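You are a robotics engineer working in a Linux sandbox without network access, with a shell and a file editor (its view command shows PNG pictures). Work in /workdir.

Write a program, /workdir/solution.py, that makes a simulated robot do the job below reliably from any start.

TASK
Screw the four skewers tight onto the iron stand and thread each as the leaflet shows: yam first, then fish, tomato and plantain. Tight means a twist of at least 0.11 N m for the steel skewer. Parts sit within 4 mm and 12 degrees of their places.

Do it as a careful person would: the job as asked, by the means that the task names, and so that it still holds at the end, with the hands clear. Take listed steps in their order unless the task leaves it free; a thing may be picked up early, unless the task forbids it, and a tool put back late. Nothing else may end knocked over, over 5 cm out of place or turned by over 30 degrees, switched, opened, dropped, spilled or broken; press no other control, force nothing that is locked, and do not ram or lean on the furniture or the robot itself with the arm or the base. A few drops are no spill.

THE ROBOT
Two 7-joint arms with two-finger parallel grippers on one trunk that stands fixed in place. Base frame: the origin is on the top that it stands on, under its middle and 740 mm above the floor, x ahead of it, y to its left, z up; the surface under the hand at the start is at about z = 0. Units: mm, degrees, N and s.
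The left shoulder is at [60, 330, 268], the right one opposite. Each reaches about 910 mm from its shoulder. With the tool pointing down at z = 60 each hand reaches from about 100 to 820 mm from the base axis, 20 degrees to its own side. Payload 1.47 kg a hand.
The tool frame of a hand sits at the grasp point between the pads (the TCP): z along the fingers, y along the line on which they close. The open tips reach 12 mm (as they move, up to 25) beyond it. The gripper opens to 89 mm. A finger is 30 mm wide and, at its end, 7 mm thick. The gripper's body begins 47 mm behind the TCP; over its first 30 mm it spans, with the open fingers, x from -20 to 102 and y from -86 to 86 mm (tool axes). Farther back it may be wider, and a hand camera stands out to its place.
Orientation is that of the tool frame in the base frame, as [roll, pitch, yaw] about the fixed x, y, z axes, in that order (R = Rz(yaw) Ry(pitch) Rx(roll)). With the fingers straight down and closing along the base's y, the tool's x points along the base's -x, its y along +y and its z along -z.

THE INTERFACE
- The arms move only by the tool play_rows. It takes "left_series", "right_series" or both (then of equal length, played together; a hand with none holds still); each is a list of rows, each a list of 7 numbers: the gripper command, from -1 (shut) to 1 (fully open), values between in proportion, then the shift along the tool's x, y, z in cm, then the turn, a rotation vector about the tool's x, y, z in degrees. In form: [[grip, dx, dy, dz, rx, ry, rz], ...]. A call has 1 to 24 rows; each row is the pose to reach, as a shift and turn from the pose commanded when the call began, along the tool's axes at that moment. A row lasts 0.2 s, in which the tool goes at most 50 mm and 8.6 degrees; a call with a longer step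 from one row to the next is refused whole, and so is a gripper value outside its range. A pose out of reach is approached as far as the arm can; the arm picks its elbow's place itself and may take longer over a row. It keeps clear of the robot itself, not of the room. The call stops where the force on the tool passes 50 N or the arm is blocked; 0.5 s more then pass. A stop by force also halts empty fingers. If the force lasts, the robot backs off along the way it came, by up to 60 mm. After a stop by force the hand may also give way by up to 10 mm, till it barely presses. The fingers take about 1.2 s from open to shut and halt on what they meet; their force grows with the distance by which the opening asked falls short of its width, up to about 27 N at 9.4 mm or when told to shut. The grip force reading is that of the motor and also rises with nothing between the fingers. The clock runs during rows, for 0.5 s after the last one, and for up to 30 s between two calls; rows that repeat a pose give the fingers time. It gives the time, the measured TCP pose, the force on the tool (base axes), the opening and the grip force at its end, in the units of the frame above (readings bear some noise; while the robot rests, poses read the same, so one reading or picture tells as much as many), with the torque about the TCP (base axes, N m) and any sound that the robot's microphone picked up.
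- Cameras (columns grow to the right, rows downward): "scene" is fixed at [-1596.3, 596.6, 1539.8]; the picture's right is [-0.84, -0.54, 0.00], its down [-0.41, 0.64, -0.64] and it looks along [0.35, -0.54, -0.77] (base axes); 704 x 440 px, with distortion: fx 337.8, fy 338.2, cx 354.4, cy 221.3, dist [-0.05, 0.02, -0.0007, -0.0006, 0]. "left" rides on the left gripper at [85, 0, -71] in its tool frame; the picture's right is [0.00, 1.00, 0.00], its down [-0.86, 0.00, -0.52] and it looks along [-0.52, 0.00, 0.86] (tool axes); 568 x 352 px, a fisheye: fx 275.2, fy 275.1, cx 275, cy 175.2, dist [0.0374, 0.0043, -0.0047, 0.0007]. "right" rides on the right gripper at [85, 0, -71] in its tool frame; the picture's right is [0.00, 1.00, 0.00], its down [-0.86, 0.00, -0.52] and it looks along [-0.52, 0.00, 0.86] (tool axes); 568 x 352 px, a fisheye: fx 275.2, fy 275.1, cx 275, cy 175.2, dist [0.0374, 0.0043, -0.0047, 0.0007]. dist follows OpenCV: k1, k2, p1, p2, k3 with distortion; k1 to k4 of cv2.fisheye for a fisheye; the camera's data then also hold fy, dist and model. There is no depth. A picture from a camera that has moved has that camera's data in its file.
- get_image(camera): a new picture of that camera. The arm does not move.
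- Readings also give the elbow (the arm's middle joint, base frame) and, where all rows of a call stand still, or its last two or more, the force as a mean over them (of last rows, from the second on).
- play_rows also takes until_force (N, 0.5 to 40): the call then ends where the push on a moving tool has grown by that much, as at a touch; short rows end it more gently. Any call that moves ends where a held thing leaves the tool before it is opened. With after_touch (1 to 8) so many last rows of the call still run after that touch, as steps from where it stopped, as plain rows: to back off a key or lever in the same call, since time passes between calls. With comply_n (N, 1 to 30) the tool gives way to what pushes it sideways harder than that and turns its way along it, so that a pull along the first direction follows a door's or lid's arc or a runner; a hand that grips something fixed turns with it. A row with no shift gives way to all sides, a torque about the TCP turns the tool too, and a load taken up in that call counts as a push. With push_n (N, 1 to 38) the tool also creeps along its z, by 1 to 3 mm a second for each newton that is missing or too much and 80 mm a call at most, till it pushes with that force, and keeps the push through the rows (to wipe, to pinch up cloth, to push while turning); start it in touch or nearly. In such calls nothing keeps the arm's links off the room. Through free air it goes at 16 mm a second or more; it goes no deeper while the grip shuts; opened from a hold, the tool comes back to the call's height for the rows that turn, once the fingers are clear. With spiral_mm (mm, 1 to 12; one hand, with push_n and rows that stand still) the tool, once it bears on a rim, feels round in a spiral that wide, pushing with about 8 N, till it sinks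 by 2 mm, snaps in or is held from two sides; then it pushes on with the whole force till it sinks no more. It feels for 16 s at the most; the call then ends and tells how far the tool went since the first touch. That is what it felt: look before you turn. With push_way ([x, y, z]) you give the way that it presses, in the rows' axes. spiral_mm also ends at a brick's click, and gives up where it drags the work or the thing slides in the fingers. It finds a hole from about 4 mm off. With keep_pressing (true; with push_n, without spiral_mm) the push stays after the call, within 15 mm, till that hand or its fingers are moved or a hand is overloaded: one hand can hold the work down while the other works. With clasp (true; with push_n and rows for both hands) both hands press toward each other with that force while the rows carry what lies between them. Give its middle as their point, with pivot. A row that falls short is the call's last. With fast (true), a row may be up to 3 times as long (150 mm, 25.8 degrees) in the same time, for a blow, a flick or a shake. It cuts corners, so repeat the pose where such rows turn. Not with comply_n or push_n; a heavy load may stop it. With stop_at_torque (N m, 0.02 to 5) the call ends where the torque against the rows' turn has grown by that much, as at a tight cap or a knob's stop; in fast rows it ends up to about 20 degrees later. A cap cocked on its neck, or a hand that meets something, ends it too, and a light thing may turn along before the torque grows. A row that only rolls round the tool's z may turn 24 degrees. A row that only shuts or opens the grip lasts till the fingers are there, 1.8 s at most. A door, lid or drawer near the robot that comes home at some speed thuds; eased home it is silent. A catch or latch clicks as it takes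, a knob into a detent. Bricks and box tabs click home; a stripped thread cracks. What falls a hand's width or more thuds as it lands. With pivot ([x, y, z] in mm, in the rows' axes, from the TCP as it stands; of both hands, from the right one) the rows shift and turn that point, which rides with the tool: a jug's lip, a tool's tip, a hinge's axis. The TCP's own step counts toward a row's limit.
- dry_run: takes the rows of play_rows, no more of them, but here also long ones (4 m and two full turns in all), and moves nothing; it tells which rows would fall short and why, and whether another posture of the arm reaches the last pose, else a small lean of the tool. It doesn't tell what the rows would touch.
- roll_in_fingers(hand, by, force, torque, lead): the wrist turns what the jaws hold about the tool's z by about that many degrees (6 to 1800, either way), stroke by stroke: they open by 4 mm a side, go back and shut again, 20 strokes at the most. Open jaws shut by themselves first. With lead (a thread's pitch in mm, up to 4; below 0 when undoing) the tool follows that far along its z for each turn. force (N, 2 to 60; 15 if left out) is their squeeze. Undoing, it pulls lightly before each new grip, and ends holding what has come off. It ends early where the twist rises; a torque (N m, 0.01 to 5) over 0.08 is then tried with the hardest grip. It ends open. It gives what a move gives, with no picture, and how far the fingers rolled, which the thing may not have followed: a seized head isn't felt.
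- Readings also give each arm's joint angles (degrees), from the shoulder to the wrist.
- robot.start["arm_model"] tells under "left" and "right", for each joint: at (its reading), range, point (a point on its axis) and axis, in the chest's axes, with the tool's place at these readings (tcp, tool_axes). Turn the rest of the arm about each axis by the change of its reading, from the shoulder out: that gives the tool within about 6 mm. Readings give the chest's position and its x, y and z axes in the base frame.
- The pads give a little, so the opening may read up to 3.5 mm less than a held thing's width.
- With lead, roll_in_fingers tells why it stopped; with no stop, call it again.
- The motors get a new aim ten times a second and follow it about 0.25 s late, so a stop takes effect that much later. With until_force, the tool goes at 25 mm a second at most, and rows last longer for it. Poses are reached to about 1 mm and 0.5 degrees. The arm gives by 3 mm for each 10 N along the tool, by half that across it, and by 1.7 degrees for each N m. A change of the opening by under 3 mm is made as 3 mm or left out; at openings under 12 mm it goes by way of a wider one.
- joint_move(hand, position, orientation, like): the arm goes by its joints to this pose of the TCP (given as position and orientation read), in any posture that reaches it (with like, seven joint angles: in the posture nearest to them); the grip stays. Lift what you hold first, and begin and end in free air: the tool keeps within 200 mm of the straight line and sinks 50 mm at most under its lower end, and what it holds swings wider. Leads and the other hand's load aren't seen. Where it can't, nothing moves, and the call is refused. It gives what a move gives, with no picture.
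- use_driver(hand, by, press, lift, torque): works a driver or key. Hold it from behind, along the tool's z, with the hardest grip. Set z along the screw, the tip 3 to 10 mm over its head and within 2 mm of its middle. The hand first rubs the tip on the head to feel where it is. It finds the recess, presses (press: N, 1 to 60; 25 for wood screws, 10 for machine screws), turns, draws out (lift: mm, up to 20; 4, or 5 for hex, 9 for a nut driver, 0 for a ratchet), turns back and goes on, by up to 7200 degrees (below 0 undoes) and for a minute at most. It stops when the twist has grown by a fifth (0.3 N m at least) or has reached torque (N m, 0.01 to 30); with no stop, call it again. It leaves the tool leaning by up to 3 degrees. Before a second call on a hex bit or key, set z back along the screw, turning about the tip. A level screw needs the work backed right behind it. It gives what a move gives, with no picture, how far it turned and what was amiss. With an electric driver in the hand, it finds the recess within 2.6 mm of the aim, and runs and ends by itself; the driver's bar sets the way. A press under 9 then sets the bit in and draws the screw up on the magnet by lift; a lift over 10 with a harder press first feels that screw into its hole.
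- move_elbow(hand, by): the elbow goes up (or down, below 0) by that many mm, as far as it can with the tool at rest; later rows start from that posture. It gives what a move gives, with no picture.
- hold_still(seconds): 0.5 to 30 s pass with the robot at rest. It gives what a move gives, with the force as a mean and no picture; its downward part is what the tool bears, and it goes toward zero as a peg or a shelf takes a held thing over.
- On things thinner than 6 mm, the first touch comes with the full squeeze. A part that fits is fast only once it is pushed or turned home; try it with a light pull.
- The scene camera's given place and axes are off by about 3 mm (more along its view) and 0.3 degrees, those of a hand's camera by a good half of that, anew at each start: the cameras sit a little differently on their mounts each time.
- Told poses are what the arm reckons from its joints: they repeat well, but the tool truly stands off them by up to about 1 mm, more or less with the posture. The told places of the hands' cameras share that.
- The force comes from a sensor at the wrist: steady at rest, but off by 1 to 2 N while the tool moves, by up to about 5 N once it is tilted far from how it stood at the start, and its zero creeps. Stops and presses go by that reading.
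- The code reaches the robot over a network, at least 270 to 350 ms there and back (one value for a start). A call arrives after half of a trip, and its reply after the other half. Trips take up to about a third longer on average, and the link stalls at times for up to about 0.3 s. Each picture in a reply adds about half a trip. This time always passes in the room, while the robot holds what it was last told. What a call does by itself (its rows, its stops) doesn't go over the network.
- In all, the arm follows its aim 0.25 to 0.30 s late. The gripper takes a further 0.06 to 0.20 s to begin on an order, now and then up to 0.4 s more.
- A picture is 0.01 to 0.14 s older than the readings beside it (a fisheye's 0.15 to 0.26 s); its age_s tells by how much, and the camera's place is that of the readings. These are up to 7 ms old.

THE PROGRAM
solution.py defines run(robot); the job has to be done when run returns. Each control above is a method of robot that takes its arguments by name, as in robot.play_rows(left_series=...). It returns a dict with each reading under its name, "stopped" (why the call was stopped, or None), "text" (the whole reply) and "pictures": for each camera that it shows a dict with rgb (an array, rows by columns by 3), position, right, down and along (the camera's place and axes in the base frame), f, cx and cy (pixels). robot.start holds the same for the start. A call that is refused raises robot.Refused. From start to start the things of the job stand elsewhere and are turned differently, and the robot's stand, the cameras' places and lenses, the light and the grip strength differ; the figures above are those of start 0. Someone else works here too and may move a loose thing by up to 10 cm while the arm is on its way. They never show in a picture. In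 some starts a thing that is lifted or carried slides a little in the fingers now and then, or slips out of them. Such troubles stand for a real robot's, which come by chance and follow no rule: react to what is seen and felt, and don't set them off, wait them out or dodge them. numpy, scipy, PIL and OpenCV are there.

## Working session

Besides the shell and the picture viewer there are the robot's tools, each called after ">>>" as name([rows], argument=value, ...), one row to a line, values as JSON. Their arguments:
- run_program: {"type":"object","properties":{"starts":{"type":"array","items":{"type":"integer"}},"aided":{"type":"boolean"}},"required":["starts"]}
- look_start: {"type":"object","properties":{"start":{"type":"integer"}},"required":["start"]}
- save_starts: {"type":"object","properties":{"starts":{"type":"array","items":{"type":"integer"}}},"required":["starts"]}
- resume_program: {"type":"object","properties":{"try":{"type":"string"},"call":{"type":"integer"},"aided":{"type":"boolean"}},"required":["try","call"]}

Start 0 reads:
t: 0.0
left_position: [420.3, 193.7, 253.7]
left_orientation: [-180.0, 0.0, 180.0]
left_force: [0.0, 0.0, 0.0]
left_moment: [0.0, 0.0, 0.0]
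left_finger_gap: 88.7
left_finger_force: 0.1
left_joint angles: [38.0, -17.9, -15.5, 130.2, -5.1, 67.1, -154.8]
left_elbow: [35.9, 367.0, 562.0]
right_position: [374.5, -115.3, 312.3]
right_orientation: [180.0, 0.0, 180.0]
right_force: [0.0, 0.0, 0.0]
right_moment: [0.0, 0.0, 0.0]
right_finger_gap: 88.7
right_finger_force: 0.0
right_joint angles: [49.2, -19.7, -12.6, 122.3, -4.3, 77.0, -141.6]
right_elbow: [36.0, -376.1, 560.8]
chest position: [-0.1, 0.0, 268.0]
chest axes: [[1.0, 0.0, 0.0], [0.0, 1.0, 0.0], [0.0, 0.0, 1.0]]
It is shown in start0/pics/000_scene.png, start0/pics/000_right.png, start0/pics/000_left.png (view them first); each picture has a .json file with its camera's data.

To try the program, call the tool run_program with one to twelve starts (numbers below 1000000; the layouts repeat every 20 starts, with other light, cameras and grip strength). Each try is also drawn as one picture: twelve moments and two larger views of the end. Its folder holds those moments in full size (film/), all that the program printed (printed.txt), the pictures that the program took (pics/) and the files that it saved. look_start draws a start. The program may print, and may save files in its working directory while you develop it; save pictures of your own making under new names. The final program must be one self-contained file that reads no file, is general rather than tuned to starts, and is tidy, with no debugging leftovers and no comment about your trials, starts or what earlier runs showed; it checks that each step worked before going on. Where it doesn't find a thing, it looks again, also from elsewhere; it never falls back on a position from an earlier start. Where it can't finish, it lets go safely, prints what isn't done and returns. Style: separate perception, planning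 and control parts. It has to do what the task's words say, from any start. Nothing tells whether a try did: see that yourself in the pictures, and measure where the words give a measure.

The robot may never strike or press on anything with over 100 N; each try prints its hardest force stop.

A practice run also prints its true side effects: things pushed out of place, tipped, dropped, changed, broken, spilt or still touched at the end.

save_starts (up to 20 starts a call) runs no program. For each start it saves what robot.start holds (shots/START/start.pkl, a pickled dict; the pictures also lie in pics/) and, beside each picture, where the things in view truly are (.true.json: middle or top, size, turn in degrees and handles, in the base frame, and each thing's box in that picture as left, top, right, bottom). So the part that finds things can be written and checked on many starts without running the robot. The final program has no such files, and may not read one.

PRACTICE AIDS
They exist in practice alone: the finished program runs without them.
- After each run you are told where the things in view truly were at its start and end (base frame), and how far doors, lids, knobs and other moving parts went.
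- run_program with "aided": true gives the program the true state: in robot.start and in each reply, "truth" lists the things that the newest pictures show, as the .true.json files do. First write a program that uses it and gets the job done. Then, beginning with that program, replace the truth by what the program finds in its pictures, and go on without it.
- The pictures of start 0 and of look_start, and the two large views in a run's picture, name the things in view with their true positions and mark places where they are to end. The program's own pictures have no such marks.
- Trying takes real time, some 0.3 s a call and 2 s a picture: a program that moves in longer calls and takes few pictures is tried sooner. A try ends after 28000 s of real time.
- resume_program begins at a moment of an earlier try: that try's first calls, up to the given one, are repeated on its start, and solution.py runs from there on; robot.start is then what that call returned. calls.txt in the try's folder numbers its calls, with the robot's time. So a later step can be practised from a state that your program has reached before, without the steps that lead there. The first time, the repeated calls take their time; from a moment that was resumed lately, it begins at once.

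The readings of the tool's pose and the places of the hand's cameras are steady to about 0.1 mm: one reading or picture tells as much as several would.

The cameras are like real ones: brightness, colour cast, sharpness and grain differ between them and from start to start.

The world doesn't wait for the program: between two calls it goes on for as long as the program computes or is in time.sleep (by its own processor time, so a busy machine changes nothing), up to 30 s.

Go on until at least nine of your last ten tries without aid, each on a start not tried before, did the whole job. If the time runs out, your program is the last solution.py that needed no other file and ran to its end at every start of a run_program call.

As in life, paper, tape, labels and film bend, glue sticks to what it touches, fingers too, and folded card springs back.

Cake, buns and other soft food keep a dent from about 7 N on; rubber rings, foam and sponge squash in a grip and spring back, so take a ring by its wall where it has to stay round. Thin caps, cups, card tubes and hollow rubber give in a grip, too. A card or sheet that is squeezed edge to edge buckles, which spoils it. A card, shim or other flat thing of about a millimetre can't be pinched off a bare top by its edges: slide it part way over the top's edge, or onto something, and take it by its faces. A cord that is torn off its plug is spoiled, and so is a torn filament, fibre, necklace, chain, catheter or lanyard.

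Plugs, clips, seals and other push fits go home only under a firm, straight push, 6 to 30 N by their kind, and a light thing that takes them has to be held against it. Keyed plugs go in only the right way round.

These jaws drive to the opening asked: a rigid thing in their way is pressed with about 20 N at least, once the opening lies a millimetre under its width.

```bash
cd /workdir; ls -laR . | head -60; for f in start0/pics/*.json; do echo $f; cat $f; echo; done; nproc; free -g; python3 -V; pip list 2>/dev/null
```

```text
.:
total 16
drwxr-xr-x  4 agent agent 4096 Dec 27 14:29 .
drwxr-xr-x 22 root  root  4096 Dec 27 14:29 ..
drwxr-xr-x  2 agent agent 4096 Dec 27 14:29 pics
drwxr-xr-x  3 agent agent 4096 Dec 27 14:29 start0

./pics:
total 8
drwxr-xr-x 2 agent agent 4096 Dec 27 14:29 .
drwxr-xr-x 4 agent agent 4096 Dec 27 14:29 ..

./start0:
total 12
drwxr-xr-x 3 agent agent 4096 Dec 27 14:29 .
drwxr-xr-x 4 agent agent 4096 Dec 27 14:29 ..
drwxr-xr-x 2 agent agent 4096 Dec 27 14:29 pics

./start0/pics:
total 1116
drwxr-xr-x 2 agent agent   4096 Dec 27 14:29 .
drwxr-xr-x 3 agent agent   4096 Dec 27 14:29 ..
-rw-r--r-- 1 agent agent    265 Jan  1  1970 000_left.json
-rw-r--r-- 1 agent agent 283124 Jan  1  1970 000_left.png
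-rw-r--r-- 1 agent agent    269 Jan  1  1970 000_right.json
-rw-r--r-- 1 agent agent 334446 Jan  1  1970 000_right.png
-rw-r--r-- 1 agent agent    275 Jan  1  1970 000_scene.json
-rw-r--r-- 1 agent agent 495983 Jan  1  1970 000_scene.png
start0/pics/000_left.json
{"position": [334.0, 194.2, 325.2], "right": [0.0005, 1.0, -0.0008], "down": [0.8561, 0.0, 0.5169], "along": [0.5169, -0.0009, -0.8561], "f": 275.2, "cx": 275.0, "cy": 175.2, "fy": 275.1, "dist": [0.0374, 0.0043, -0.0047, 0.0007], "model": "fisheye", "age_s": 0.17}
start0/pics/000_right.json
{"position": [288.1, -115.2, 383.1], "right": [0.0005, 1.0, -0.0013], "down": [0.8564, 0.0002, 0.5164], "along": [0.5164, -0.0014, -0.8564], "f": 275.2, "cx": 275.0, "cy": 175.2, "fy": 275.1, "dist": [0.0374, 0.0043, -0.0047, 0.0007], "model": "fisheye", "age_s": 0.23}
start0/pics/000_scene.json
{"position": [-1596.3, 596.6, 1539.8], "right": [-0.8408, -0.5413, 0.0], "down": [-0.4142, 0.6433, -0.6439], "along": [0.3485, -0.5414, -0.7651], "f": 337.8, "cx": 354.4, "cy": 221.3, "fy": 338.2, "dist": [-0.05, 0.02, -0.0007, -0.0006, 0], "model": "radial", "age_s": 0.073}
2
               total        used        free      shared  buff/cache   available
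Mem:               3           0           3           0           0           3
Swap:              0           0           0
Python 3.13.15
```

View /workdir/start0/pics/000_scene.png

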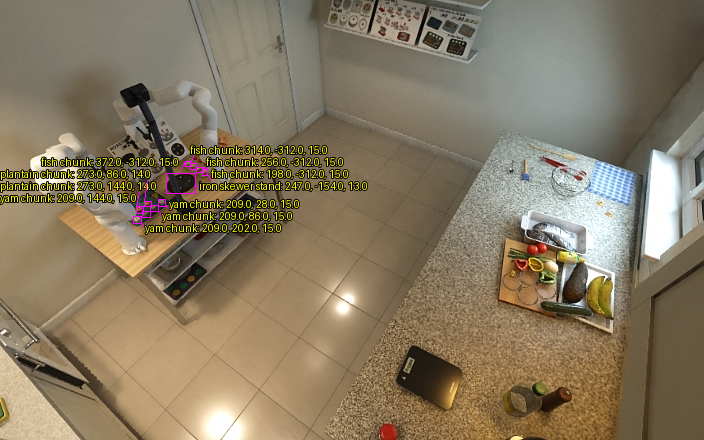

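View /workdir/start0/pics/000_right.png

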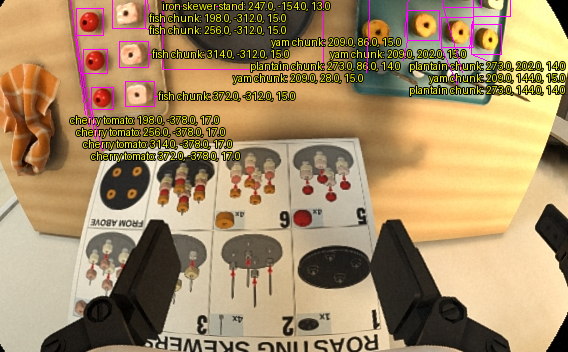

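View /workdir/start0/pics/000_left.png

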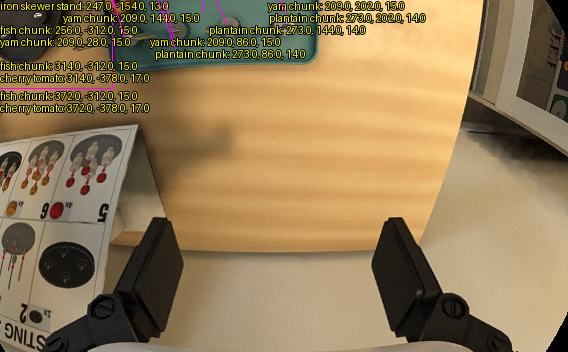

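>>> save_starts(starts=[0,1,2,3,4,5,6,7,8,9,10,11,12,13,14,15,16,17,18,19])

```text
shots/0: start.pkl, pics/000_scene.true.json, pics/000_right.true.json, pics/000_left.true.json
shots/1: start.pkl, pics/000_scene.true.json, pics/000_right.true.json, pics/000_left.true.json
shots/2: start.pkl, pics/000_scene.true.json, pics/000_right.true.json, pics/000_left.true.json
shots/3: start.pkl, pics/000_scene.true.json, pics/000_right.true.json, pics/000_left.true.json
shots/4: start.pkl, pics/000_scene.true.json, pics/000_right.true.json, pics/000_left.true.json
shots/5: start.pkl, pics/000_scene.true.json, pics/000_right.true.json, pics/000_left.true.json
shots/6: start.pkl, pics/000_scene.true.json, pics/000_right.true.json, pics/000_left.true.json
shots/7: start.pkl, pics/000_scene.true.json, pics/000_right.true.json, pics/000_left.true.json
shots/8: start.pkl, pics/000_scene.true.json, pics/000_right.true.json, pics/000_left.true.json
shots/9: start.pkl, pics/000_scene.true.json, pics/000_right.true.json, pics/000_left.true.json
shots/10: start.pkl, pics/000_scene.true.json, pics/000_right.true.json, pics/000_left.true.json
shots/11: start.pkl, pics/000_scene.true.json, pics/000_right.true.json, pics/000_left.true.json
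shots/12: start.pkl, pics/000_scene.true.json, pics/000_right.true.json, pics/000_left.true.json
shots/13: start.pkl, pics/000_scene.true.json, pics/000_right.true.json, pics/000_left.true.json
shots/14: start.pkl, pics/000_scene.true.json, pics/000_right.true.json, pics/000_left.true.json
shots/15: start.pkl, pics/000_scene.true.json, pics/000_right.true.json, pics/000_left.true.json
shots/16: start.pkl, pics/000_scene.true.json, pics/000_right.true.json, pics/000_left.true.json
shots/17: start.pkl, pics/000_scene.true.json, pics/000_right.true.json, pics/000_left.true.json
shots/18: start.pkl, pics/000_scene.true.json, pics/000_right.true.json, pics/000_left.true.json
shots/19: start.pkl, pics/000_scene.true.json, pics/000_right.true.json, pics/000_left.true.json
```

>>> look_start(start=1)

```text
t: 0.0
left_position: [440.2, 143.2, 282.1]
left_orientation: [-180.0, 0.0, -179.9]
left_force: [0.0, 0.0, 0.0]
left_moment: [0.0, 0.0, 0.0]
left_finger_gap: 88.8
left_finger_force: 0.0
left_joint angles: [40.2, -10.7, -12.9, 119.1, -2.5, 71.3, -151.6]
left_elbow: [63.9, 342.0, 564.9]
right_position: [427.5, -177.2, 264.2]
right_orientation: [-180.0, 0.0, -179.9]
right_force: [0.0, 0.0, 0.0]
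right_moment: [0.0, 0.0, 0.0]
right_finger_gap: 88.8
right_finger_force: 0.0
right_joint angles: [82.1, -25.8, -51.1, 125.7, -20.8, 72.3, -139.5]
right_elbow: [86.8, -432.1, 546.0]
chest position: [0.2, -0.1, 267.9]
chest axes: [[1.0, 0.0004, 0.0], [-0.0004, 1.0, 0.0], [0.0, 0.0, 1.0]]
pictures: runs/002_start1/pics/000_scene.png, runs/002_start1/pics/000_right.png, runs/002_start1/pics/000_left.png
```

```bash
cd /workdir; ls shots/0 shots/0/pics; for c in scene right left; do echo == $c; cat shots/0/pics/000_$c.true.json; echo; done; python3 -c "
import pickle
d=pickle.load(open('shots/0/start.pkl','rb'))
for k,v in d.items():
    if k!='pictures': print(k, repr(v)[:3000])
    else:
        for c,p in v.items(): print(c,{a:(b if a!='rgb' else b.shape) for a,b in p.items()})
"
```

```text
shots/0:
pics
start.pkl

shots/0/pics:
000_left.json
000_left.png
000_left.true.json
000_right.json
000_right.png
000_right.true.json
000_scene.json
000_scene.png
000_scene.true.json
== scene
{"time_s": 0.0, "things": [{"name": "iron skewer stand", "centre": [247.0, -154.0, 13.0], "size": [184.0, 181.0, 26.0], "yaw": -84.0, "tilt": 0, "foot_top_z": [0.0, 26.0], "box": [166, 173, 195, 193]}, {"name": "yam chunk", "centre": [209.0, 202.0, 15.0], "size": [31.0, 31.0, 22.0], "yaw": -90.0, "tilt": 0, "foot_top_z": [4.0, 26.0], "box": [133, 216, 141, 223]}, {"name": "fish chunk", "centre": [198.0, -312.0, 15.0], "size": [32.0, 29.0, 21.0], "yaw": -90.0, "tilt": 0, "foot_top_z": [4.0, 25.0], "box": [202, 169, 207, 175]}, {"name": "cherry tomato", "centre": [198.0, -378.0, 17.0], "size": [30.0, 30.0, 25.0], "yaw": -90.0, "tilt": 0, "foot_top_z": [4.0, 29.0]}, {"name": "plantain chunk", "centre": [273.0, 202.0, 14.0], "size": [33.0, 33.0, 20.0], "yaw": -90.0, "tilt": 0, "foot_top_z": [4.0, 24.0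]}, {"name": "yam chunk", "centre": [209.0, 144.0, 15.0], "size": [31.0, 31.0, 22.0], "yaw": -90.0, "tilt": 0, "foot_top_z": [4.0, 26.0], "box": [142, 211, 150, 217]}, {"name": "fish chunk", "centre": [256.0, -312.0, 15.0], "size": [32.0, 29.0, 21.0], "yaw": -90.0, "tilt": 0, "foot_top_z": [4.0, 25.0], "box": [196, 167, 202, 172]}, {"name": "cherry tomato", "centre": [256.0, -378.0, 17.0], "size": [30.0, 30.0, 25.0], "yaw": -90.0, "tilt": 0, "foot_top_z": [4.0, 29.0]}, {"name": "plantain chunk", "centre": [273.0, 144.0, 14.0], "size": [33.0, 33.0, 20.0], "yaw": -90.0, "tilt": 0, "foot_top_z": [4.0, 24.0], "box": [136, 206, 143, 212]}, {"name": "yam chunk", "centre": [209.0, 86.0, 15.0], "size": [31.0, 31.0, 22.0], "yaw": -90.0, "tilt": 0, "foot_top_z": [4.0, 26.0], "box": [150, 205, 158, 211]}, {"name": "fish chunk", "centre": [314.0, -312.0, 15.0], "size": [32.0, 29.0, 21.0], "yaw": -90.0, "tilt": 0, "foot_top_z": [4.0, 25.0], "box": [190, 163, 196, 169]}, {"name": "cherry tomato", "centre": [314.0, -378.0, 17.0], "size": [30.0, 30.0, 25.0], "yaw": -90.0, "tilt": 0, "foot_top_z": [4.0, 29.0]}, {"name": "plantain chunk", "centre": [273.0, 86.0, 14.0], "size": [33.0, 33.0, 20.0], "yaw": -90.0, "tilt": 0, "foot_top_z": [4.0, 24.0], "box": [144, 201, 151, 206]}, {"name": "yam chunk", "centre": [209.0, 28.0, 15.0], "size": [31.0, 31.0, 22.0], "yaw": -90.0, "tilt": 0, "foot_top_z": [4.0, 26.0], "box": [158, 199, 165, 206]}, {"name": "fish chunk", "centre": [372.0, -312.0, 15.0], "size": [32.0, 29.0, 21.0], "yaw": -90.0, "tilt": 0, "foot_top_z": [4.0, 25.0], "box": [185, 161, 190, 166]}, {"name": "cherry tomato", "centre": [372.0, -378.0, 17.0], "size": [30.0, 30.0, 25.0], "yaw": -90.0, "tilt": 0, "foot_top_z": [4.0, 29.0]}]}
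== right
{"time_s": 0.0, "things": [{"name": "iron skewer stand", "centre": [247.0, -154.0, 13.0], "size": [184.0, 181.0, 26.0], "yaw": -84.0, "tilt": 0, "foot_top_z": [0.0, 26.0], "box": [162, -76, 323, 69]}, {"name": "yam chunk", "centre": [209.0, 202.0, 15.0], "size": [31.0, 31.0, 22.0], "yaw": -90.0, "tilt": 0, "foot_top_z": [4.0, 26.0], "box": [473, -21, 510, 16]}, {"name": "fish chunk", "centre": [198.0, -312.0, 15.0], "size": [32.0, 29.0, 21.0], "yaw": -90.0, "tilt": 0, "foot_top_z": [4.0, 25.0], "box": [106, -44, 145, -11]}, {"name": "cherry tomato", "centre": [198.0, -378.0, 17.0], "size": [30.0, 30.0, 25.0], "yaw": -90.0, "tilt": 0, "foot_top_z": [4.0, 29.0], "box": [70, -32, 100, -2]}, {"name": "plantain chunk", "centre": [273.0, 202.0, 14.0], "size": [33.0, 33.0, 20.0], "yaw": -90.0, "tilt": 0, "foot_top_z": [4.0, 24.0], "box": [471, 24, 501, 54]}, {"name": "yam chunk", "centre": [209.0, 144.0, 15.0], "size": [31.0, 31.0, 22.0], "yaw": -90.0, "tilt": 0, "foot_top_z": [4.0, 26.0], "box": [443, -29, 481, 7]}, {"name": "fish chunk", "centre": [256.0, -312.0, 15.0], "size": [32.0, 29.0, 21.0], "yaw": -90.0, "tilt": 0, "foot_top_z": [4.0, 25.0], "box": [112, -1, 145, 28]}, {"name": "cherry tomato", "centre": [256.0, -378.0, 17.0], "size": [30.0, 30.0, 25.0], "yaw": -90.0, "tilt": 0, "foot_top_z": [4.0, 29.0], "box": [76, 8, 103, 35]}, {"name": "plantain chunk", "centre": [273.0, 144.0, 14.0], "size": [33.0, 33.0, 20.0], "yaw": -90.0, "tilt": 0, "foot_top_z": [4.0, 24.0], "box": [441, 17, 473, 47]}, {"name": "yam chunk", "centre": [209.0, 86.0, 15.0], "size": [31.0, 31.0, 22.0], "yaw": -90.0, "tilt": 0, "foot_top_z": [4.0, 26.0], "box": [408, -37, 447, -3]}, {"name": "fish chunk", "centre": [314.0, -312.0, 15.0], "size": [32.0, 29.0, 21.0], "yaw": -90.0, "tilt": 0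, "foot_top_z": [4.0, 25.0], "box": [119, 41, 148, 67]}, {"name": "cherry tomato", "centre": [314.0, -378.0, 17.0], "size": [30.0, 30.0, 25.0], "yaw": -90.0, "tilt": 0, "foot_top_z": [4.0, 29.0], "box": [83, 49, 107, 73]}, {"name": "plantain chunk", "centre": [273.0, 86.0, 14.0], "size": [33.0, 33.0, 20.0], "yaw": -90.0, "tilt": 0, "foot_top_z": [4.0, 24.0], "box": [407, 10, 439, 40]}, {"name": "yam chunk", "centre": [209.0, 28.0, 15.0], "size": [31.0, 31.0, 22.0], "yaw": -90.0, "tilt": 0, "foot_top_z": [4.0, 26.0], "box": [370, -44, 406, -12]}, {"name": "fish chunk", "centre": [372.0, -312.0, 15.0], "size": [32.0, 29.0, 21.0], "yaw": -90.0, "tilt": 0, "foot_top_z": [4.0, 25.0], "box": [125, 81, 154, 106]}, {"name": "cherry tomato", "centre": [372.0, -378.0, 17.0], "size": [30.0, 30.0, 25.0], "yaw": -90.0, "tilt": 0, "foot_top_z": [4.0, 29.0], "box": [91, 87, 113, 109]}]}
== left
{"time_s": 0.0, "things": [{"name": "iron skewer stand", "centre": [247.0, -154.0, 13.0], "size": [184.0, 181.0, 26.0], "yaw": -84.0, "tilt": 0, "foot_top_z": [0.0, 26.0], "box": [-44, -107, 112, 88]}, {"name": "yam chunk", "centre": [209.0, 202.0, 15.0], "size": [31.0, 31.0, 22.0], "yaw": -90.0, "tilt": 0, "foot_top_z": [4.0, 26.0], "box": [268, -105, 302, -72]}, {"name": "fish chunk", "centre": [198.0, -312.0, 15.0], "size": [32.0, 29.0, 21.0], "yaw": -90.0, "tilt": 0, "foot_top_z": [4.0, 25.0]}, {"name": "cherry tomato", "centre": [198.0, -378.0, 17.0], "size": [30.0, 30.0, 25.0], "yaw": -90.0, "tilt": 0, "foot_top_z": [4.0, 29.0]}, {"name": "plantain chunk", "centre": [273.0, 202.0, 14.0], "size": [33.0, 33.0, 20.0], "yaw": -90.0, "tilt": 0, "foot_top_z": [4.0, 24.0], "box": [269, -49, 303, -16]}, {"name": "yam chunk", "centre": [209.0, 144.0, 15.0], "size": [31.0, 31.0, 22.0], "yaw": -90.0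, "tilt": 0, "foot_top_z": [4.0, 26.0], "box": [206, -105, 246, -69]}, {"name": "fish chunk", "centre": [256.0, -312.0, 15.0], "size": [32.0, 29.0, 21.0], "yaw": -90.0, "tilt": 0, "foot_top_z": [4.0, 25.0], "box": [-34, 22, -24, 42]}, {"name": "cherry tomato", "centre": [256.0, -378.0, 17.0], "size": [30.0, 30.0, 25.0], "yaw": -90.0, "tilt": 0, "foot_top_z": [4.0, 29.0]}, {"name": "plantain chunk", "centre": [273.0, 144.0, 14.0], "size": [33.0, 33.0, 20.0], "yaw": -90.0, "tilt": 0, "foot_top_z": [4.0, 24.0], "box": [209, -49, 246, -14]}, {"name": "yam chunk", "centre": [209.0, 86.0, 15.0], "size": [31.0, 31.0, 22.0], "yaw": -90.0, "tilt": 0, "foot_top_z": [4.0, 26.0], "box": [150, -100, 197, -60]}, {"name": "fish chunk", "centre": [314.0, -312.0, 15.0], "size": [32.0, 29.0, 21.0], "yaw": -90.0, "tilt": 0, "foot_top_z": [4.0, 25.0], "box": [-43, 50, -17, 81]}, {"name": "cherry tomato", "centre": [314.0, -378.0, 17.0], "size": [30.0, 30.0, 25.0], "yaw": -90.0, "tilt": 0, "foot_top_z": [4.0, 29.0], "box": [-43, 69, -39, 80]}, {"name": "plantain chunk", "centre": [273.0, 86.0, 14.0], "size": [33.0, 33.0, 20.0], "yaw": -90.0, "tilt": 0, "foot_top_z": [4.0, 24.0], "box": [155, -44, 195, -7]}, {"name": "yam chunk", "centre": [209.0, 28.0, 15.0], "size": [31.0, 31.0, 22.0], "yaw": -90.0, "tilt": 0, "foot_top_z": [4.0, 26.0], "box": [98, -91, 151, -47]}, {"name": "fish chunk", "centre": [372.0, -312.0, 15.0], "size": [32.0, 29.0, 21.0], "yaw": -90.0, "tilt": 0, "foot_top_z": [4.0, 25.0], "box": [-33, 85, -10, 111]}, {"name": "cherry tomato", "centre": [372.0, -378.0, 17.0], "size": [30.0, 30.0, 25.0], "yaw": -90.0, "tilt": 0, "foot_top_z": [4.0, 29.0], "box": [-48, 93, -30, 115]}]}
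stopped None
text 't: 0.0\nleft_position: [420.3, 193.7, 253.7]\nleft_orientation: [-180.0, 0.0, 180.0]\nleft_force: [0.0, 0.0, 0.0]\nleft_moment: [0.0, 0.0, 0.0]\nleft_finger_gap: 88.7\nleft_finger_force: 0.1\nleft_joint angles: [38.0, -17.9, -15.5, 130.2, -5.1, 67.1, -154.8]\nleft_elbow: [35.9, 367.0, 562.0]\nright_position: [374.5, -115.3, 312.3]\nright_orientation: [180.0, 0.0, 180.0]\nright_force: [0.0, 0.0, 0.0]\nright_moment: [0.0, 0.0, 0.0]\nright_finger_gap: 88.7\nright_finger_force: 0.0\nright_joint angles: [49.2, -19.7, -12.6, 122.3, -4.3, 77.0, -141.6]\nright_elbow: [36.0, -376.1, 560.8]\nchest position: [-0.1, 0.0, 268.0]\nchest axes: [[1.0, 0.0, 0.0], [0.0, 1.0, 0.0], [0.0, 0.0, 1.0]]'
t 0.0
left_position [420.3, 193.7, 253.7]
left_orientation [-180.0, 0.0, 180.0]
left_force [0.0, 0.0, 0.0]
left_moment [0.0, 0.0, 0.0]
left_finger_gap 88.7
left_finger_force 0.1
left_joint angles [38.0, -17.9, -15.5, 130.2, -5.1, 67.1, -154.8]
left_elbow [35.9, 367.0, 562.0]
right_position [374.5, -115.3, 312.3]
right_orientation [180.0, 0.0, 180.0]
right_force [0.0, 0.0, 0.0]
right_moment [0.0, 0.0, 0.0]
right_finger_gap 88.7
right_finger_force 0.0
right_joint angles [49.2, -19.7, -12.6, 122.3, -4.3, 77.0, -141.6]
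right_elbow [36.0, -376.1, 560.8]
chest position [-0.1, 0.0, 268.0]
chest axes [[1.0, 0.0, 0.0], [0.0, 1.0, 0.0], [0.0, 0.0, 1.0]]
scene {'position': array([-1596.3,   596.6,  1539.8]), 'right': array([-0.8408, -0.5413,  0.    ]), 'down': array([-0.4142,  0.6433, -0.6439]), 'along': array([ 0.3485, -0.5414, -0.7651]), 'f': 337.8, 'cx': 354.4, 'cy': 221.3, 'fy': 338.2, 'dist': array([-0.05  ,  0.02  , -0.0007, -0.0006,  0.    ]), 'model': 'radial', 'age_s': 0.073, 'rgb': (440, 704, 3)}
right {'position': array([ 288.1, -115.2,  383.1]), 'right': array([ 5.0e-04,  1.0e+00, -1.3e-03]), 'down': array([8.564e-01, 2.000e-04, 5.164e-01]), 'along': array([ 0.5164, -0.0014, -0.8564]), 'f': 275.2, 'cx': 275.0, 'cy': 175.2, 'fy': 275.1, 'dist': array([ 0.0374,  0.0043, -0.0047,  0.0007]), 'model': 'fisheye', 'age_s': 0.23, 'rgb': (352, 568, 3)}
left {'position': array([334. , 194.2, 325.2]), 'right': array([ 5.e-04,  1.e+00, -8.e-04]), 'down': array([0.8561, 0.    , 0.5169]), 'along': array([ 0.5169, -0.0009, -0.8561]), 'f': 275.2, 'cx': 275.0, 'cy': 175.2, 'fy': 275.1, 'dist': array([ 0.0374,  0.0043, -0.0047,  0.0007]), 'model': 'fisheye', 'age_s': 0.17, 'rgb': (352, 568, 3)}
arm_model {'left': {'at': [37.98, -17.9, -15.5, 130.22, -5.14, 67.14, -154.84], 'range': [[-175.0, 175.0], [-116.0, 118.0], [-175.0, 175.0], [-3.0, 181.0], [-175.0, 175.0], [-95.0, 178.0], [-175.0, 175.0]], 'point': [[60.0, 330.0, 0.0], [60.0, 330.0, 0.0], [-11.0, 385.4, 278.9], [35.6, 366.8, 294.4], [351.3, 226.0, 232.5], [351.3, 226.0, 232.5], [420.1, 193.7, 135.6]], 'axis': [[0.0, 0.0, -1.0], [0.6154, 0.7882, 0.0], [0.2422, -0.1891, -0.9516], [0.3925, 0.9161, -0.0821], [-0.8339, 0.3921, 0.3883], [0.4257, 0.9049, 0.0004], [-0.0003, -0.0003, 1.0]], 'slides': [False, False, False, False, False, False, False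], 'tcp': [420.1, 193.8, -14.2], 'tool_axes': [[-1.0, 0.0005, -0.0003], [0.0005, 1.0, 0.0003], [0.0003, 0.0003, -1.0]]}, 'right': {'at': [49.21, -19.67, -12.56, 122.3, -4.31, 76.97, -141.65], 'range': [[-175.0, 175.0], [-116.0, 118.0], [-175.0, 175.0], [-3.0, 181.0], [-175.0, 175.0], [-95.0, 178.0], [-175.0, 175.0]], 'point': [[60.0, -330.0, 0.0], [60.0, -330.0, 0.0], [-4.4, -404.7, 275.9], [35.7, -375.6, 293.2], [314.8, -162.4, 291.2], [314.8, -162.4, 291.2], [374.4, -115.3, 194.2]], 'axis': [[0.0, 0.0, 1.0], [-0.7571, 0.6533, 0.0], [-0.2199, -0.2548, 0.9417], [-0.6051, 0.7928, 0.0732], [0.7642, 0.6042, -0.2256], [-0.6202, 0.7845, 0.0], [-0.0001, -0.0001, -1.0]], 'slides': [False, False, False, False, False, False, False], 'tcp': [374.4, -115.3, 44.4], 'tool_axes': [[-1.0, 0.0004, 0.0001], [0.0004, 1.0, -0.0001], [-0.0001, -0.0001, -1.0]]}}
```

View /workdir/runs/002_start1/pics/000_right.png

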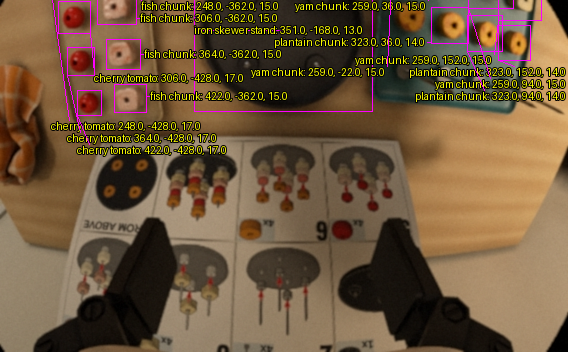

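```bash
cd /workdir; python3 -c "
import json,pickle,numpy as np,cv2
ims=[];sc=[]
for s in range(20):
    d=pickle.load(open(f'shots/{s}/start.pkl','rb'))
    things={}
    for c in ['scene','left','right']:
        for t in json.load(open(f'shots/{s}/pics/000_{c}.true.json'))['things']:
            things[(t['name'],tuple(t['centre']))]=t
    print('==',s,d['left_position'],d['right_position'], d['pictures']['scene']['position'])
    names=sorted(set(k[0] for k in things))
    for n in names:
        print('  ',n,[ (t['centre'],t['yaw']) for k,t in things.items() if k[0]==n][:8], [t['size'] for k,t in things.items() if k[0]==n][0])
    ims.append(d['pictures']['right']['rgb']); sc.append(d['pictures']['scene']['rgb'])
rows=[np.hstack(ims[i*4:i*4+4]) for i in range(5)]
cv2.imwrite('pics/all_right.png',np.vstack(rows)[:,:,::-1])
rows=[np.hstack(sc[i*4:i*4+4]) for i in range(5)]
cv2.imwrite('pics/all_scene.png',cv2.resize(np.vstack(rows)[:,:,::-1],None,fx=0.7,fy=0.7,interpolation=cv2.INTER_AREA))
"
```

```text
== 0 [420.3, 193.7, 253.7] [374.5, -115.3, 312.3] [-1596.3   596.6  1539.8]
   cherry tomato [([198.0, -378.0, 17.0], -90.0), ([256.0, -378.0, 17.0], -90.0), ([314.0, -378.0, 17.0], -90.0), ([372.0, -378.0, 17.0], -90.0)] [30.0, 30.0, 25.0]
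   fish chunk [([198.0, -312.0, 15.0], -90.0), ([256.0, -312.0, 15.0], -90.0), ([314.0, -312.0, 15.0], -90.0), ([372.0, -312.0, 15.0], -90.0)] [32.0, 29.0, 21.0]
   iron skewer stand [([247.0, -154.0, 13.0], -84.0)] [184.0, 181.0, 26.0]
   plantain chunk [([273.0, 202.0, 14.0], -90.0), ([273.0, 144.0, 14.0], -90.0), ([273.0, 86.0, 14.0], -90.0)] [33.0, 33.0, 20.0]
   yam chunk [([209.0, 202.0, 15.0], -90.0), ([209.0, 144.0, 15.0], -90.0), ([209.0, 86.0, 15.0], -90.0), ([209.0, 28.0, 15.0], -90.0)] [31.0, 31.0, 22.0]
== 1 [440.2, 143.2, 282.1] [427.5, -177.2, 264.2] [-1778.7   872.   1033.3]
   cherry tomato [([248.0, -428.0, 17.0], -90.0), ([306.0, -428.0, 17.0], -90.0), ([364.0, -428.0, 17.0], -90.0), ([422.0, -428.0, 17.0], -90.0)] [30.0, 30.0, 25.0]
   fish chunk [([248.0, -362.0, 15.0], -90.0), ([306.0, -362.0, 15.0], -90.0), ([364.0, -362.0, 15.0], -90.0), ([422.0, -362.0, 15.0], -90.0)] [32.0, 29.0, 21.0]
   iron skewer stand [([351.0, -168.0, 13.0], -90.0)] [184.0, 181.0, 26.0]
   plantain chunk [([323.0, 152.0, 14.0], -90.0), ([323.0, 94.0, 14.0], -90.0), ([323.0, 36.0, 14.0], -90.0)] [33.0, 33.0, 20.0]
   yam chunk [([259.0, 152.0, 15.0], -90.0), ([259.0, 94.0, 15.0], -90.0), ([259.0, 36.0, 15.0], -90.0), ([259.0, -22.0, 15.0], -90.0)] [31.0, 31.0, 22.0]
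== 2 [447.5, 118.1, 251.7] [360.5, -152.5, 342.7] [ -322.9 -1734.7  1177.2]
   cherry tomato [([251.0, -425.0, 17.0], -86.0), ([309.0, -421.0, 17.0], -86.0), ([367.0, -416.0, 17.0], -86.0), ([425.0, -412.0, 17.0], -86.0)] [30.0, 30.0, 25.0]
   fish chunk [([246.0, -359.0, 15.0], -86.0), ([304.0, -355.0, 15.0], -86.0), ([362.0, -351.0, 15.0], -86.0), ([420.0, -346.0, 15.0], -86.0)] [32.0, 29.0, 21.0]
   iron skewer stand [([306.0, -188.0, 13.0], -87.0)] [184.0, 181.0, 26.0]
   plantain chunk [([323.0, 152.0, 14.0], -90.0), ([323.0, 94.0, 14.0], -90.0), ([341.0, 34.0, 14.0], 171.0)] [33.0, 33.0, 20.0]
   yam chunk [([259.0, 152.0, 15.0], -90.0), ([259.0, 94.0, 15.0], -90.0), ([259.0, 36.0, 15.0], -90.0), ([259.0, -22.0, 15.0], -90.0)] [31.0, 31.0, 22.0]
== 3 [444.0, 270.7, 297.8] [380.9, -90.5, 334.6] [-1575.6   817.5  1395.8]
   cherry tomato [([243.0, -368.0, 17.0], -98.0), ([300.0, -376.0, 17.0], -98.0), ([358.0, -384.0, 17.0], -98.0), ([415.0, -392.0, 17.0], -98.0)] [30.0, 30.0, 25.0]
   fish chunk [([252.0, -303.0, 15.0], -98.0), ([310.0, -311.0, 15.0], -98.0), ([367.0, -319.0, 15.0], -98.0), ([424.0, -327.0, 15.0], -98.0)] [32.0, 29.0, 21.0]
   iron skewer stand [([302.0, -120.0, 13.0], -91.0)] [184.0, 181.0, 26.0]
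   plantain chunk [([323.0, 202.0, 14.0], -90.0), ([323.0, 144.0, 14.0], -90.0), ([323.0, 86.0, 14.0], -90.0)] [33.0, 33.0, 20.0]
   yam chunk [([259.0, 202.0, 15.0], -90.0), ([259.0, 144.0, 15.0], -90.0), ([259.0, 86.0, 15.0], -90.0), ([259.0, 28.0, 15.0], -90.0)] [31.0, 31.0, 22.0]
== 4 [418.7, 196.3, 290.1] [365.1, -140.6, 311.5] [ -570.7 -2129.4  1258.6]
   cherry tomato [([248.0, -428.0, 17.0], -90.0), ([306.0, -428.0, 17.0], -90.0), ([364.0, -428.0, 17.0], -90.0), ([422.0, -428.0, 17.0], -90.0)] [30.0, 30.0, 25.0]
   fish chunk [([248.0, -362.0, 15.0], -90.0), ([306.0, -362.0, 15.0], -90.0), ([364.0, -362.0, 15.0], -90.0), ([422.0, -362.0, 15.0], -90.0)] [32.0, 29.0, 21.0]
   iron skewer stand [([306.0, -184.0, 13.0], -97.0)] [184.0, 181.0, 26.0]
   plantain chunk [([323.0, 152.0, 14.0], -90.0), ([337.0, 97.0, 14.0], -18.0), ([323.0, 36.0, 14.0], -90.0)] [33.0, 33.0, 20.0]
   yam chunk [([259.0, 152.0, 15.0], -90.0), ([259.0, 94.0, 15.0], -90.0), ([259.0, 36.0, 15.0], -90.0), ([259.0, -22.0, 15.0], -90.0)] [31.0, 31.0, 22.0]
== 5 [373.9, 113.6, 342.7] [355.3, -164.6, 318.4] [ -504.8 -1922.8   909.3]
   cherry tomato [([242.0, -426.0, 17.0], -98.0), ([300.0, -434.0, 17.0], -98.0), ([357.0, -442.0, 17.0], -98.0), ([415.0, -450.0, 17.0], -98.0)] [30.0, 30.0, 25.0]
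   fish chunk [([251.0, -360.0, 15.0], -98.0), ([309.0, -368.0, 15.0], -98.0), ([366.0, -376.0, 15.0], -98.0), ([424.0, -384.0, 15.0], -98.0)] [32.0, 29.0, 21.0]
   iron skewer stand [([324.0, -194.0, 13.0], -81.0)] [184.0, 181.0, 26.0]
   plantain chunk [([321.0, 155.0, 14.0], -89.0), ([322.0, 97.0, 14.0], -89.0), ([341.0, 40.0, 14.0], 29.0)] [33.0, 33.0, 20.0]
   yam chunk [([257.0, 154.0, 15.0], -89.0), ([258.0, 96.0, 15.0], -89.0), ([260.0, 38.0, 15.0], -89.0), ([261.0, -20.0, 15.0], -89.0)] [31.0, 31.0, 22.0]
== 6 [448.2, 114.3, 267.4] [386.6, -253.4, 330.3] [ -565.  -2133.7  1259.3]
   cherry tomato [([248.0, -428.0, 17.0], -90.0), ([306.0, -428.0, 17.0], -90.0), ([364.0, -428.0, 17.0], -90.0), ([422.0, -428.0, 17.0], -90.0)] [30.0, 30.0, 25.0]
   fish chunk [([248.0, -362.0, 15.0], -90.0), ([306.0, -362.0, 15.0], -90.0), ([364.0, -362.0, 15.0], -90.0), ([422.0, -362.0, 15.0], -90.0)] [32.0, 29.0, 21.0]
   iron skewer stand [([298.0, -204.0, 13.0], -90.0)] [184.0, 181.0, 26.0]
   plantain chunk [([323.0, 152.0, 14.0], -90.0), ([323.0, 94.0, 14.0], -90.0), ([323.0, 36.0, 14.0], -90.0)] [33.0, 33.0, 20.0]
   yam chunk [([259.0, 152.0, 15.0], -90.0), ([259.0, 94.0, 15.0], -90.0), ([259.0, 36.0, 15.0], -90.0), ([259.0, -22.0, 15.0], -90.0)] [31.0, 31.0, 22.0]
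== 7 [364.4, 143.3, 310.4] [459.7, -202.5, 249.8] [-1565.3 -1488.9  1307.6]
   cherry tomato [([195.0, -423.0, 17.0], -91.0), ([252.0, -424.0, 17.0], -91.0), ([310.0, -425.0, 17.0], -91.0), ([368.0, -426.0, 17.0], -91.0)] [30.0, 30.0, 25.0]
   fish chunk [([196.0, -357.0, 15.0], -91.0), ([254.0, -358.0, 15.0], -91.0), ([312.0, -359.0, 15.0], -91.0), ([370.0, -360.0, 15.0], -91.0)] [32.0, 29.0, 21.0]
   iron skewer stand [([267.0, -183.0, 13.0], 77.0)] [184.0, 181.0, 26.0]
   plantain chunk [([273.0, 152.0, 14.0], -90.0), ([273.0, 94.0, 14.0], -90.0), ([273.0, 36.0, 14.0], -90.0)] [33.0, 33.0, 20.0]
   yam chunk [([209.0, 152.0, 15.0], -90.0), ([209.0, 94.0, 15.0], -90.0), ([209.0, 36.0, 15.0], -90.0), ([209.0, -22.0, 15.0], -90.0)] [31.0, 31.0, 22.0]
== 8 [372.7, 119.6, 330.6] [417.4, -200.7, 310.0] [ -327.1 -2008.9  1403.3]
   cherry tomato [([248.0, -428.0, 17.0], -90.0), ([306.0, -428.0, 17.0], -90.0), ([364.0, -428.0, 17.0], -90.0), ([422.0, -428.0, 17.0], -90.0)] [30.0, 30.0, 25.0]
   fish chunk [([248.0, -362.0, 15.0], -90.0), ([306.0, -362.0, 15.0], -90.0), ([364.0, -362.0, 15.0], -90.0), ([422.0, -362.0, 15.0], -90.0)] [32.0, 29.0, 21.0]
   iron skewer stand [([309.0, -191.0, 13.0], -96.0)] [184.0, 181.0, 26.0]
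   plantain chunk [([326.0, 152.0, 14.0], -94.0), ([322.0, 94.0, 14.0], -94.0), ([317.0, 37.0, 14.0], -94.0)] [33.0, 33.0, 20.0]
   yam chunk [([262.0, 157.0, 15.0], -94.0), ([258.0, 99.0, 15.0], -94.0), ([253.0, 41.0, 15.0], -94.0), ([249.0, -16.0, 15.0], -94.0)] [31.0, 31.0, 22.0]
== 9 [399.7, 343.3, 312.7] [389.8, -34.7, 304.2] [-98.2  -3.1 787. ]
   cherry tomato [([198.0, -328.0, 17.0], -90.0), ([256.0, -328.0, 17.0], -90.0), ([314.0, -328.0, 17.0], -90.0), ([372.0, -328.0, 17.0], -90.0)] [30.0, 30.0, 25.0]
   fish chunk [([198.0, -262.0, 15.0], -90.0), ([256.0, -262.0, 15.0], -90.0), ([314.0, -262.0, 15.0], -90.0), ([372.0, -262.0, 15.0], -90.0)] [32.0, 29.0, 21.0]
   iron skewer stand [([248.0, -93.0, 13.0], -83.0)] [184.0, 181.0, 26.0]
   plantain chunk [([273.0, 252.0, 14.0], -90.0), ([273.0, 194.0, 14.0], -90.0), ([273.0, 136.0, 14.0], -90.0)] [33.0, 33.0, 20.0]
   yam chunk [([209.0, 252.0, 15.0], -90.0), ([209.0, 194.0, 15.0], -90.0), ([209.0, 136.0, 15.0], -90.0), ([209.0, 78.0, 15.0], -90.0)] [31.0, 31.0, 22.0]
== 10 [444.8, 127.2, 263.5] [413.7, -207.0, 314.8] [ -377.3 -2041.1  1388.1]
   cherry tomato [([244.0, -432.0, 17.0], -93.0), ([302.0, -435.0, 17.0], -93.0), ([360.0, -438.0, 17.0], -93.0), ([418.0, -441.0, 17.0], -93.0)] [30.0, 30.0, 25.0]
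   fish chunk [([248.0, -366.0, 15.0], -93.0), ([306.0, -369.0, 15.0], -93.0), ([363.0, -372.0, 15.0], -93.0), ([421.0, -375.0, 15.0], -93.0)] [32.0, 29.0, 21.0]
   iron skewer stand [([286.0, -172.0, 13.0], 93.0)] [184.0, 181.0, 26.0]
   plantain chunk [([323.0, 152.0, 14.0], -90.0), ([323.0, 94.0, 14.0], -90.0), ([311.0, 23.0, 14.0], -68.0)] [33.0, 33.0, 20.0]
   yam chunk [([259.0, 152.0, 15.0], -90.0), ([259.0, 94.0, 15.0], -90.0), ([259.0, 36.0, 15.0], -90.0), ([259.0, -22.0, 15.0], -90.0)] [31.0, 31.0, 22.0]
== 11 [433.0, 162.1, 276.6] [432.4, -165.0, 289.3] [-1330.1   682.9  1545.4]
   cherry tomato [([243.0, -430.0, 17.0], -93.0), ([301.0, -433.0, 17.0], -93.0), ([359.0, -435.0, 17.0], -93.0), ([417.0, -438.0, 17.0], -93.0)] [30.0, 30.0, 25.0]
   fish chunk [([246.0, -364.0, 15.0], -93.0), ([304.0, -367.0, 15.0], -93.0), ([362.0, -369.0, 15.0], -93.0), ([420.0, -372.0, 15.0], -93.0)] [32.0, 29.0, 21.0]
   iron skewer stand [([365.0, -196.0, 13.0], -84.0)] [184.0, 181.0, 26.0]
   plantain chunk [([323.0, 152.0, 14.0], -90.0), ([323.0, 94.0, 14.0], -90.0), ([323.0, 36.0, 14.0], -90.0)] [33.0, 33.0, 20.0]
   yam chunk [([259.0, 152.0, 15.0], -90.0), ([259.0, 94.0, 15.0], -90.0), ([259.0, 36.0, 15.0], -90.0), ([259.0, -22.0, 15.0], -90.0)] [31.0, 31.0, 22.0]
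== 12 [460.2, 270.1, 317.1] [368.5, -132.7, 346.2] [-1758.7  1167.9   904.2]
   cherry tomato [([198.0, -378.0, 17.0], -90.0), ([256.0, -378.0, 17.0], -90.0), ([314.0, -378.0, 17.0], -90.0), ([372.0, -378.0, 17.0], -90.0)] [30.0, 30.0, 25.0]
   fish chunk [([198.0, -312.0, 15.0], -90.0), ([256.0, -312.0, 15.0], -90.0), ([314.0, -312.0, 15.0], -90.0), ([372.0, -312.0, 15.0], -90.0)] [32.0, 29.0, 21.0]
   iron skewer stand [([265.0, -154.0, 13.0], -94.0)] [184.0, 181.0, 26.0]
   plantain chunk [([267.0, 201.0, 14.0], -90.0), ([267.0, 143.0, 14.0], -90.0), ([266.0, 85.0, 14.0], -90.0)] [33.0, 33.0, 20.0]
   yam chunk [([203.0, 201.0, 15.0], -90.0), ([203.0, 143.0, 15.0], -90.0), ([202.0, 85.0, 15.0], -90.0), ([202.0, 27.0, 15.0], -90.0)] [31.0, 31.0, 22.0]
== 13 [374.0, 115.7, 345.1] [407.2, -219.8, 262.0] [-1816.6   863.4  1028.6]
   cherry tomato [([250.0, -428.0, 17.0], -91.0), ([308.0, -429.0, 17.0], -91.0), ([366.0, -430.0, 17.0], -91.0), ([424.0, -431.0, 17.0], -91.0)] [30.0, 30.0, 25.0]
   fish chunk [([251.0, -362.0, 15.0], -91.0), ([309.0, -363.0, 15.0], -91.0), ([367.0, -364.0, 15.0], -91.0), ([425.0, -365.0, 15.0], -91.0)] [32.0, 29.0, 21.0]
   iron skewer stand [([363.0, -196.0, 13.0], 8.0)] [184.0, 181.0, 26.0]
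   plantain chunk [([324.0, 150.0, 14.0], -89.0), ([324.0, 92.0, 14.0], -89.0), ([325.0, 34.0, 14.0], -89.0)] [33.0, 33.0, 20.0]
   yam chunk [([260.0, 150.0, 15.0], -89.0), ([260.0, 92.0, 15.0], -89.0), ([261.0, 34.0, 15.0], -89.0), ([262.0, -24.0, 15.0], -89.0)] [31.0, 31.0, 22.0]
== 14 [362.7, 146.7, 338.7] [461.9, -280.2, 267.0] [-1560.5   707.9  1412.6]
   cherry tomato [([242.0, -429.0, 17.0], -94.0), ([300.0, -433.0, 17.0], -94.0), ([358.0, -438.0, 17.0], -94.0), ([415.0, -442.0, 17.0], -94.0)] [30.0, 30.0, 25.0]
   fish chunk [([247.0, -363.0, 15.0], -94.0), ([305.0, -368.0, 15.0], -94.0), ([363.0, -372.0, 15.0], -94.0), ([420.0, -376.0, 15.0], -94.0)] [32.0, 29.0, 21.0]
   iron skewer stand [([361.0, -190.0, 13.0], -94.0)] [184.0, 181.0, 26.0]
   plantain chunk [([313.0, 150.0, 14.0], -86.0), ([317.0, 92.0, 14.0], -86.0), ([321.0, 34.0, 14.0], -86.0)] [33.0, 33.0, 20.0]
   yam chunk [([250.0, 146.0, 15.0], -86.0), ([253.0, 88.0, 15.0], -86.0), ([257.0, 30.0, 15.0], -86.0), ([261.0, -28.0, 15.0], -86.0)] [31.0, 31.0, 22.0]
== 15 [442.8, 134.5, 247.2] [397.2, -237.4, 266.1] [-1656.4   519.5  1489.6]
   cherry tomato [([248.0, -428.0, 17.0], -90.0), ([306.0, -428.0, 17.0], -90.0), ([364.0, -428.0, 17.0], -90.0), ([422.0, -428.0, 17.0], -90.0)] [30.0, 30.0, 25.0]
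   fish chunk [([248.0, -362.0, 15.0], -90.0), ([306.0, -362.0, 15.0], -90.0), ([364.0, -362.0, 15.0], -90.0), ([422.0, -362.0, 15.0], -90.0)] [32.0, 29.0, 21.0]
   iron skewer stand [([326.0, -195.0, 13.0], -85.0)] [184.0, 181.0, 26.0]
   plantain chunk [([323.0, 152.0, 14.0], -90.0), ([323.0, 94.0, 14.0], -90.0), ([323.0, 36.0, 14.0], -90.0)] [33.0, 33.0, 20.0]
   yam chunk [([259.0, 152.0, 15.0], -90.0), ([259.0, 94.0, 15.0], -90.0), ([259.0, 36.0, 15.0], -90.0), ([259.0, -22.0, 15.0], -90.0)] [31.0, 31.0, 22.0]
== 16 [376.4, 108.8, 305.0] [416.0, -202.5, 289.8] [-1226.3   701.5  1585.2]
   cherry tomato [([248.0, -428.0, 17.0], -90.0), ([306.0, -428.0, 17.0], -90.0), ([364.0, -428.0, 17.0], -90.0), ([422.0, -428.0, 17.0], -90.0)] [30.0, 30.0, 25.0]
   fish chunk [([248.0, -362.0, 15.0], -90.0), ([306.0, -362.0, 15.0], -90.0), ([364.0, -362.0, 15.0], -90.0), ([422.0, -362.0, 15.0], -90.0)] [32.0, 29.0, 21.0]
   iron skewer stand [([304.0, -191.0, 13.0], -82.0)] [184.0, 181.0, 26.0]
   plantain chunk [([323.0, 152.0, 14.0], -90.0), ([323.0, 94.0, 14.0], -90.0), ([323.0, 36.0, 14.0], -90.0)] [33.0, 33.0, 20.0]
   yam chunk [([259.0, 152.0, 15.0], -90.0), ([259.0, 94.0, 15.0], -90.0), ([259.0, 36.0, 15.0], -90.0), ([259.0, -22.0, 15.0], -90.0)] [31.0, 31.0, 22.0]
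== 17 [366.3, 137.8, 336.7] [355.5, -164.6, 320.6] [-1771.   1044.7   769.2]
   cherry tomato [([243.0, -430.0, 17.0], -90.0), ([301.0, -430.0, 17.0], -90.0), ([359.0, -430.0, 17.0], -90.0), ([417.0, -429.0, 17.0], -90.0)] [30.0, 30.0, 25.0]
   fish chunk [([243.0, -364.0, 15.0], -90.0), ([301.0, -364.0, 15.0], -90.0), ([359.0, -364.0, 15.0], -90.0), ([417.0, -363.0, 15.0], -90.0)] [32.0, 29.0, 21.0]
   iron skewer stand [([349.0, -187.0, 13.0], 4.0)] [184.0, 181.0, 26.0]
   plantain chunk [([315.0, 155.0, 14.0], -88.0), ([317.0, 97.0, 14.0], -88.0), ([329.0, 39.0, 14.0], -33.0)] [33.0, 33.0, 20.0]
   yam chunk [([251.0, 153.0, 15.0], -88.0), ([253.0, 95.0, 15.0], -88.0), ([256.0, 37.0, 15.0], -88.0), ([258.0, -21.0, 15.0], -88.0)] [31.0, 31.0, 22.0]
== 18 [446.8, 120.3, 264.4] [363.1, -147.2, 326.9] [ -621.4 -1946.7   854.7]
   cherry tomato [([248.0, -428.0, 17.0], -90.0), ([306.0, -428.0, 17.0], -90.0), ([364.0, -428.0, 17.0], -90.0), ([422.0, -428.0, 17.0], -90.0)] [30.0, 30.0, 25.0]
   fish chunk [([248.0, -362.0, 15.0], -90.0), ([306.0, -362.0, 15.0], -90.0), ([364.0, -362.0, 15.0], -90.0), ([422.0, -362.0, 15.0], -90.0)] [32.0, 29.0, 21.0]
   iron skewer stand [([316.0, -180.0, 13.0], -92.0)] [184.0, 181.0, 26.0]
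   plantain chunk [([323.0, 152.0, 14.0], -90.0), ([323.0, 94.0, 14.0], -90.0), ([323.0, 36.0, 14.0], -90.0)] [33.0, 33.0, 20.0]
   yam chunk [([259.0, 152.0, 15.0], -90.0), ([259.0, 94.0, 15.0], -90.0), ([259.0, 36.0, 15.0], -90.0), ([259.0, -22.0, 15.0], -90.0)] [31.0, 31.0, 22.0]
== 19 [429.2, 174.8, 237.7] [422.1, -188.8, 239.8] [-1472.    552.8  1567.1]
   cherry tomato [([248.0, -428.0, 17.0], -90.0), ([306.0, -428.0, 17.0], -90.0), ([364.0, -428.0, 17.0], -90.0), ([422.0, -428.0, 17.0], -90.0)] [30.0, 30.0, 25.0]
   fish chunk [([248.0, -362.0, 15.0], -90.0), ([306.0, -362.0, 15.0], -90.0), ([364.0, -362.0, 15.0], -90.0), ([422.0, -362.0, 15.0], -90.0)] [32.0, 29.0, 21.0]
   iron skewer stand [([306.0, -198.0, 13.0], -97.0)] [184.0, 181.0, 26.0]
   plantain chunk [([323.0, 152.0, 14.0], -90.0), ([323.0, 94.0, 14.0], -90.0), ([323.0, 36.0, 14.0], -90.0)] [33.0, 33.0, 20.0]
   yam chunk [([259.0, 152.0, 15.0], -90.0), ([259.0, 94.0, 15.0], -90.0), ([259.0, 36.0, 15.0], -90.0), ([259.0, -22.0, 15.0], -90.0)] [31.0, 31.0, 22.0]
```

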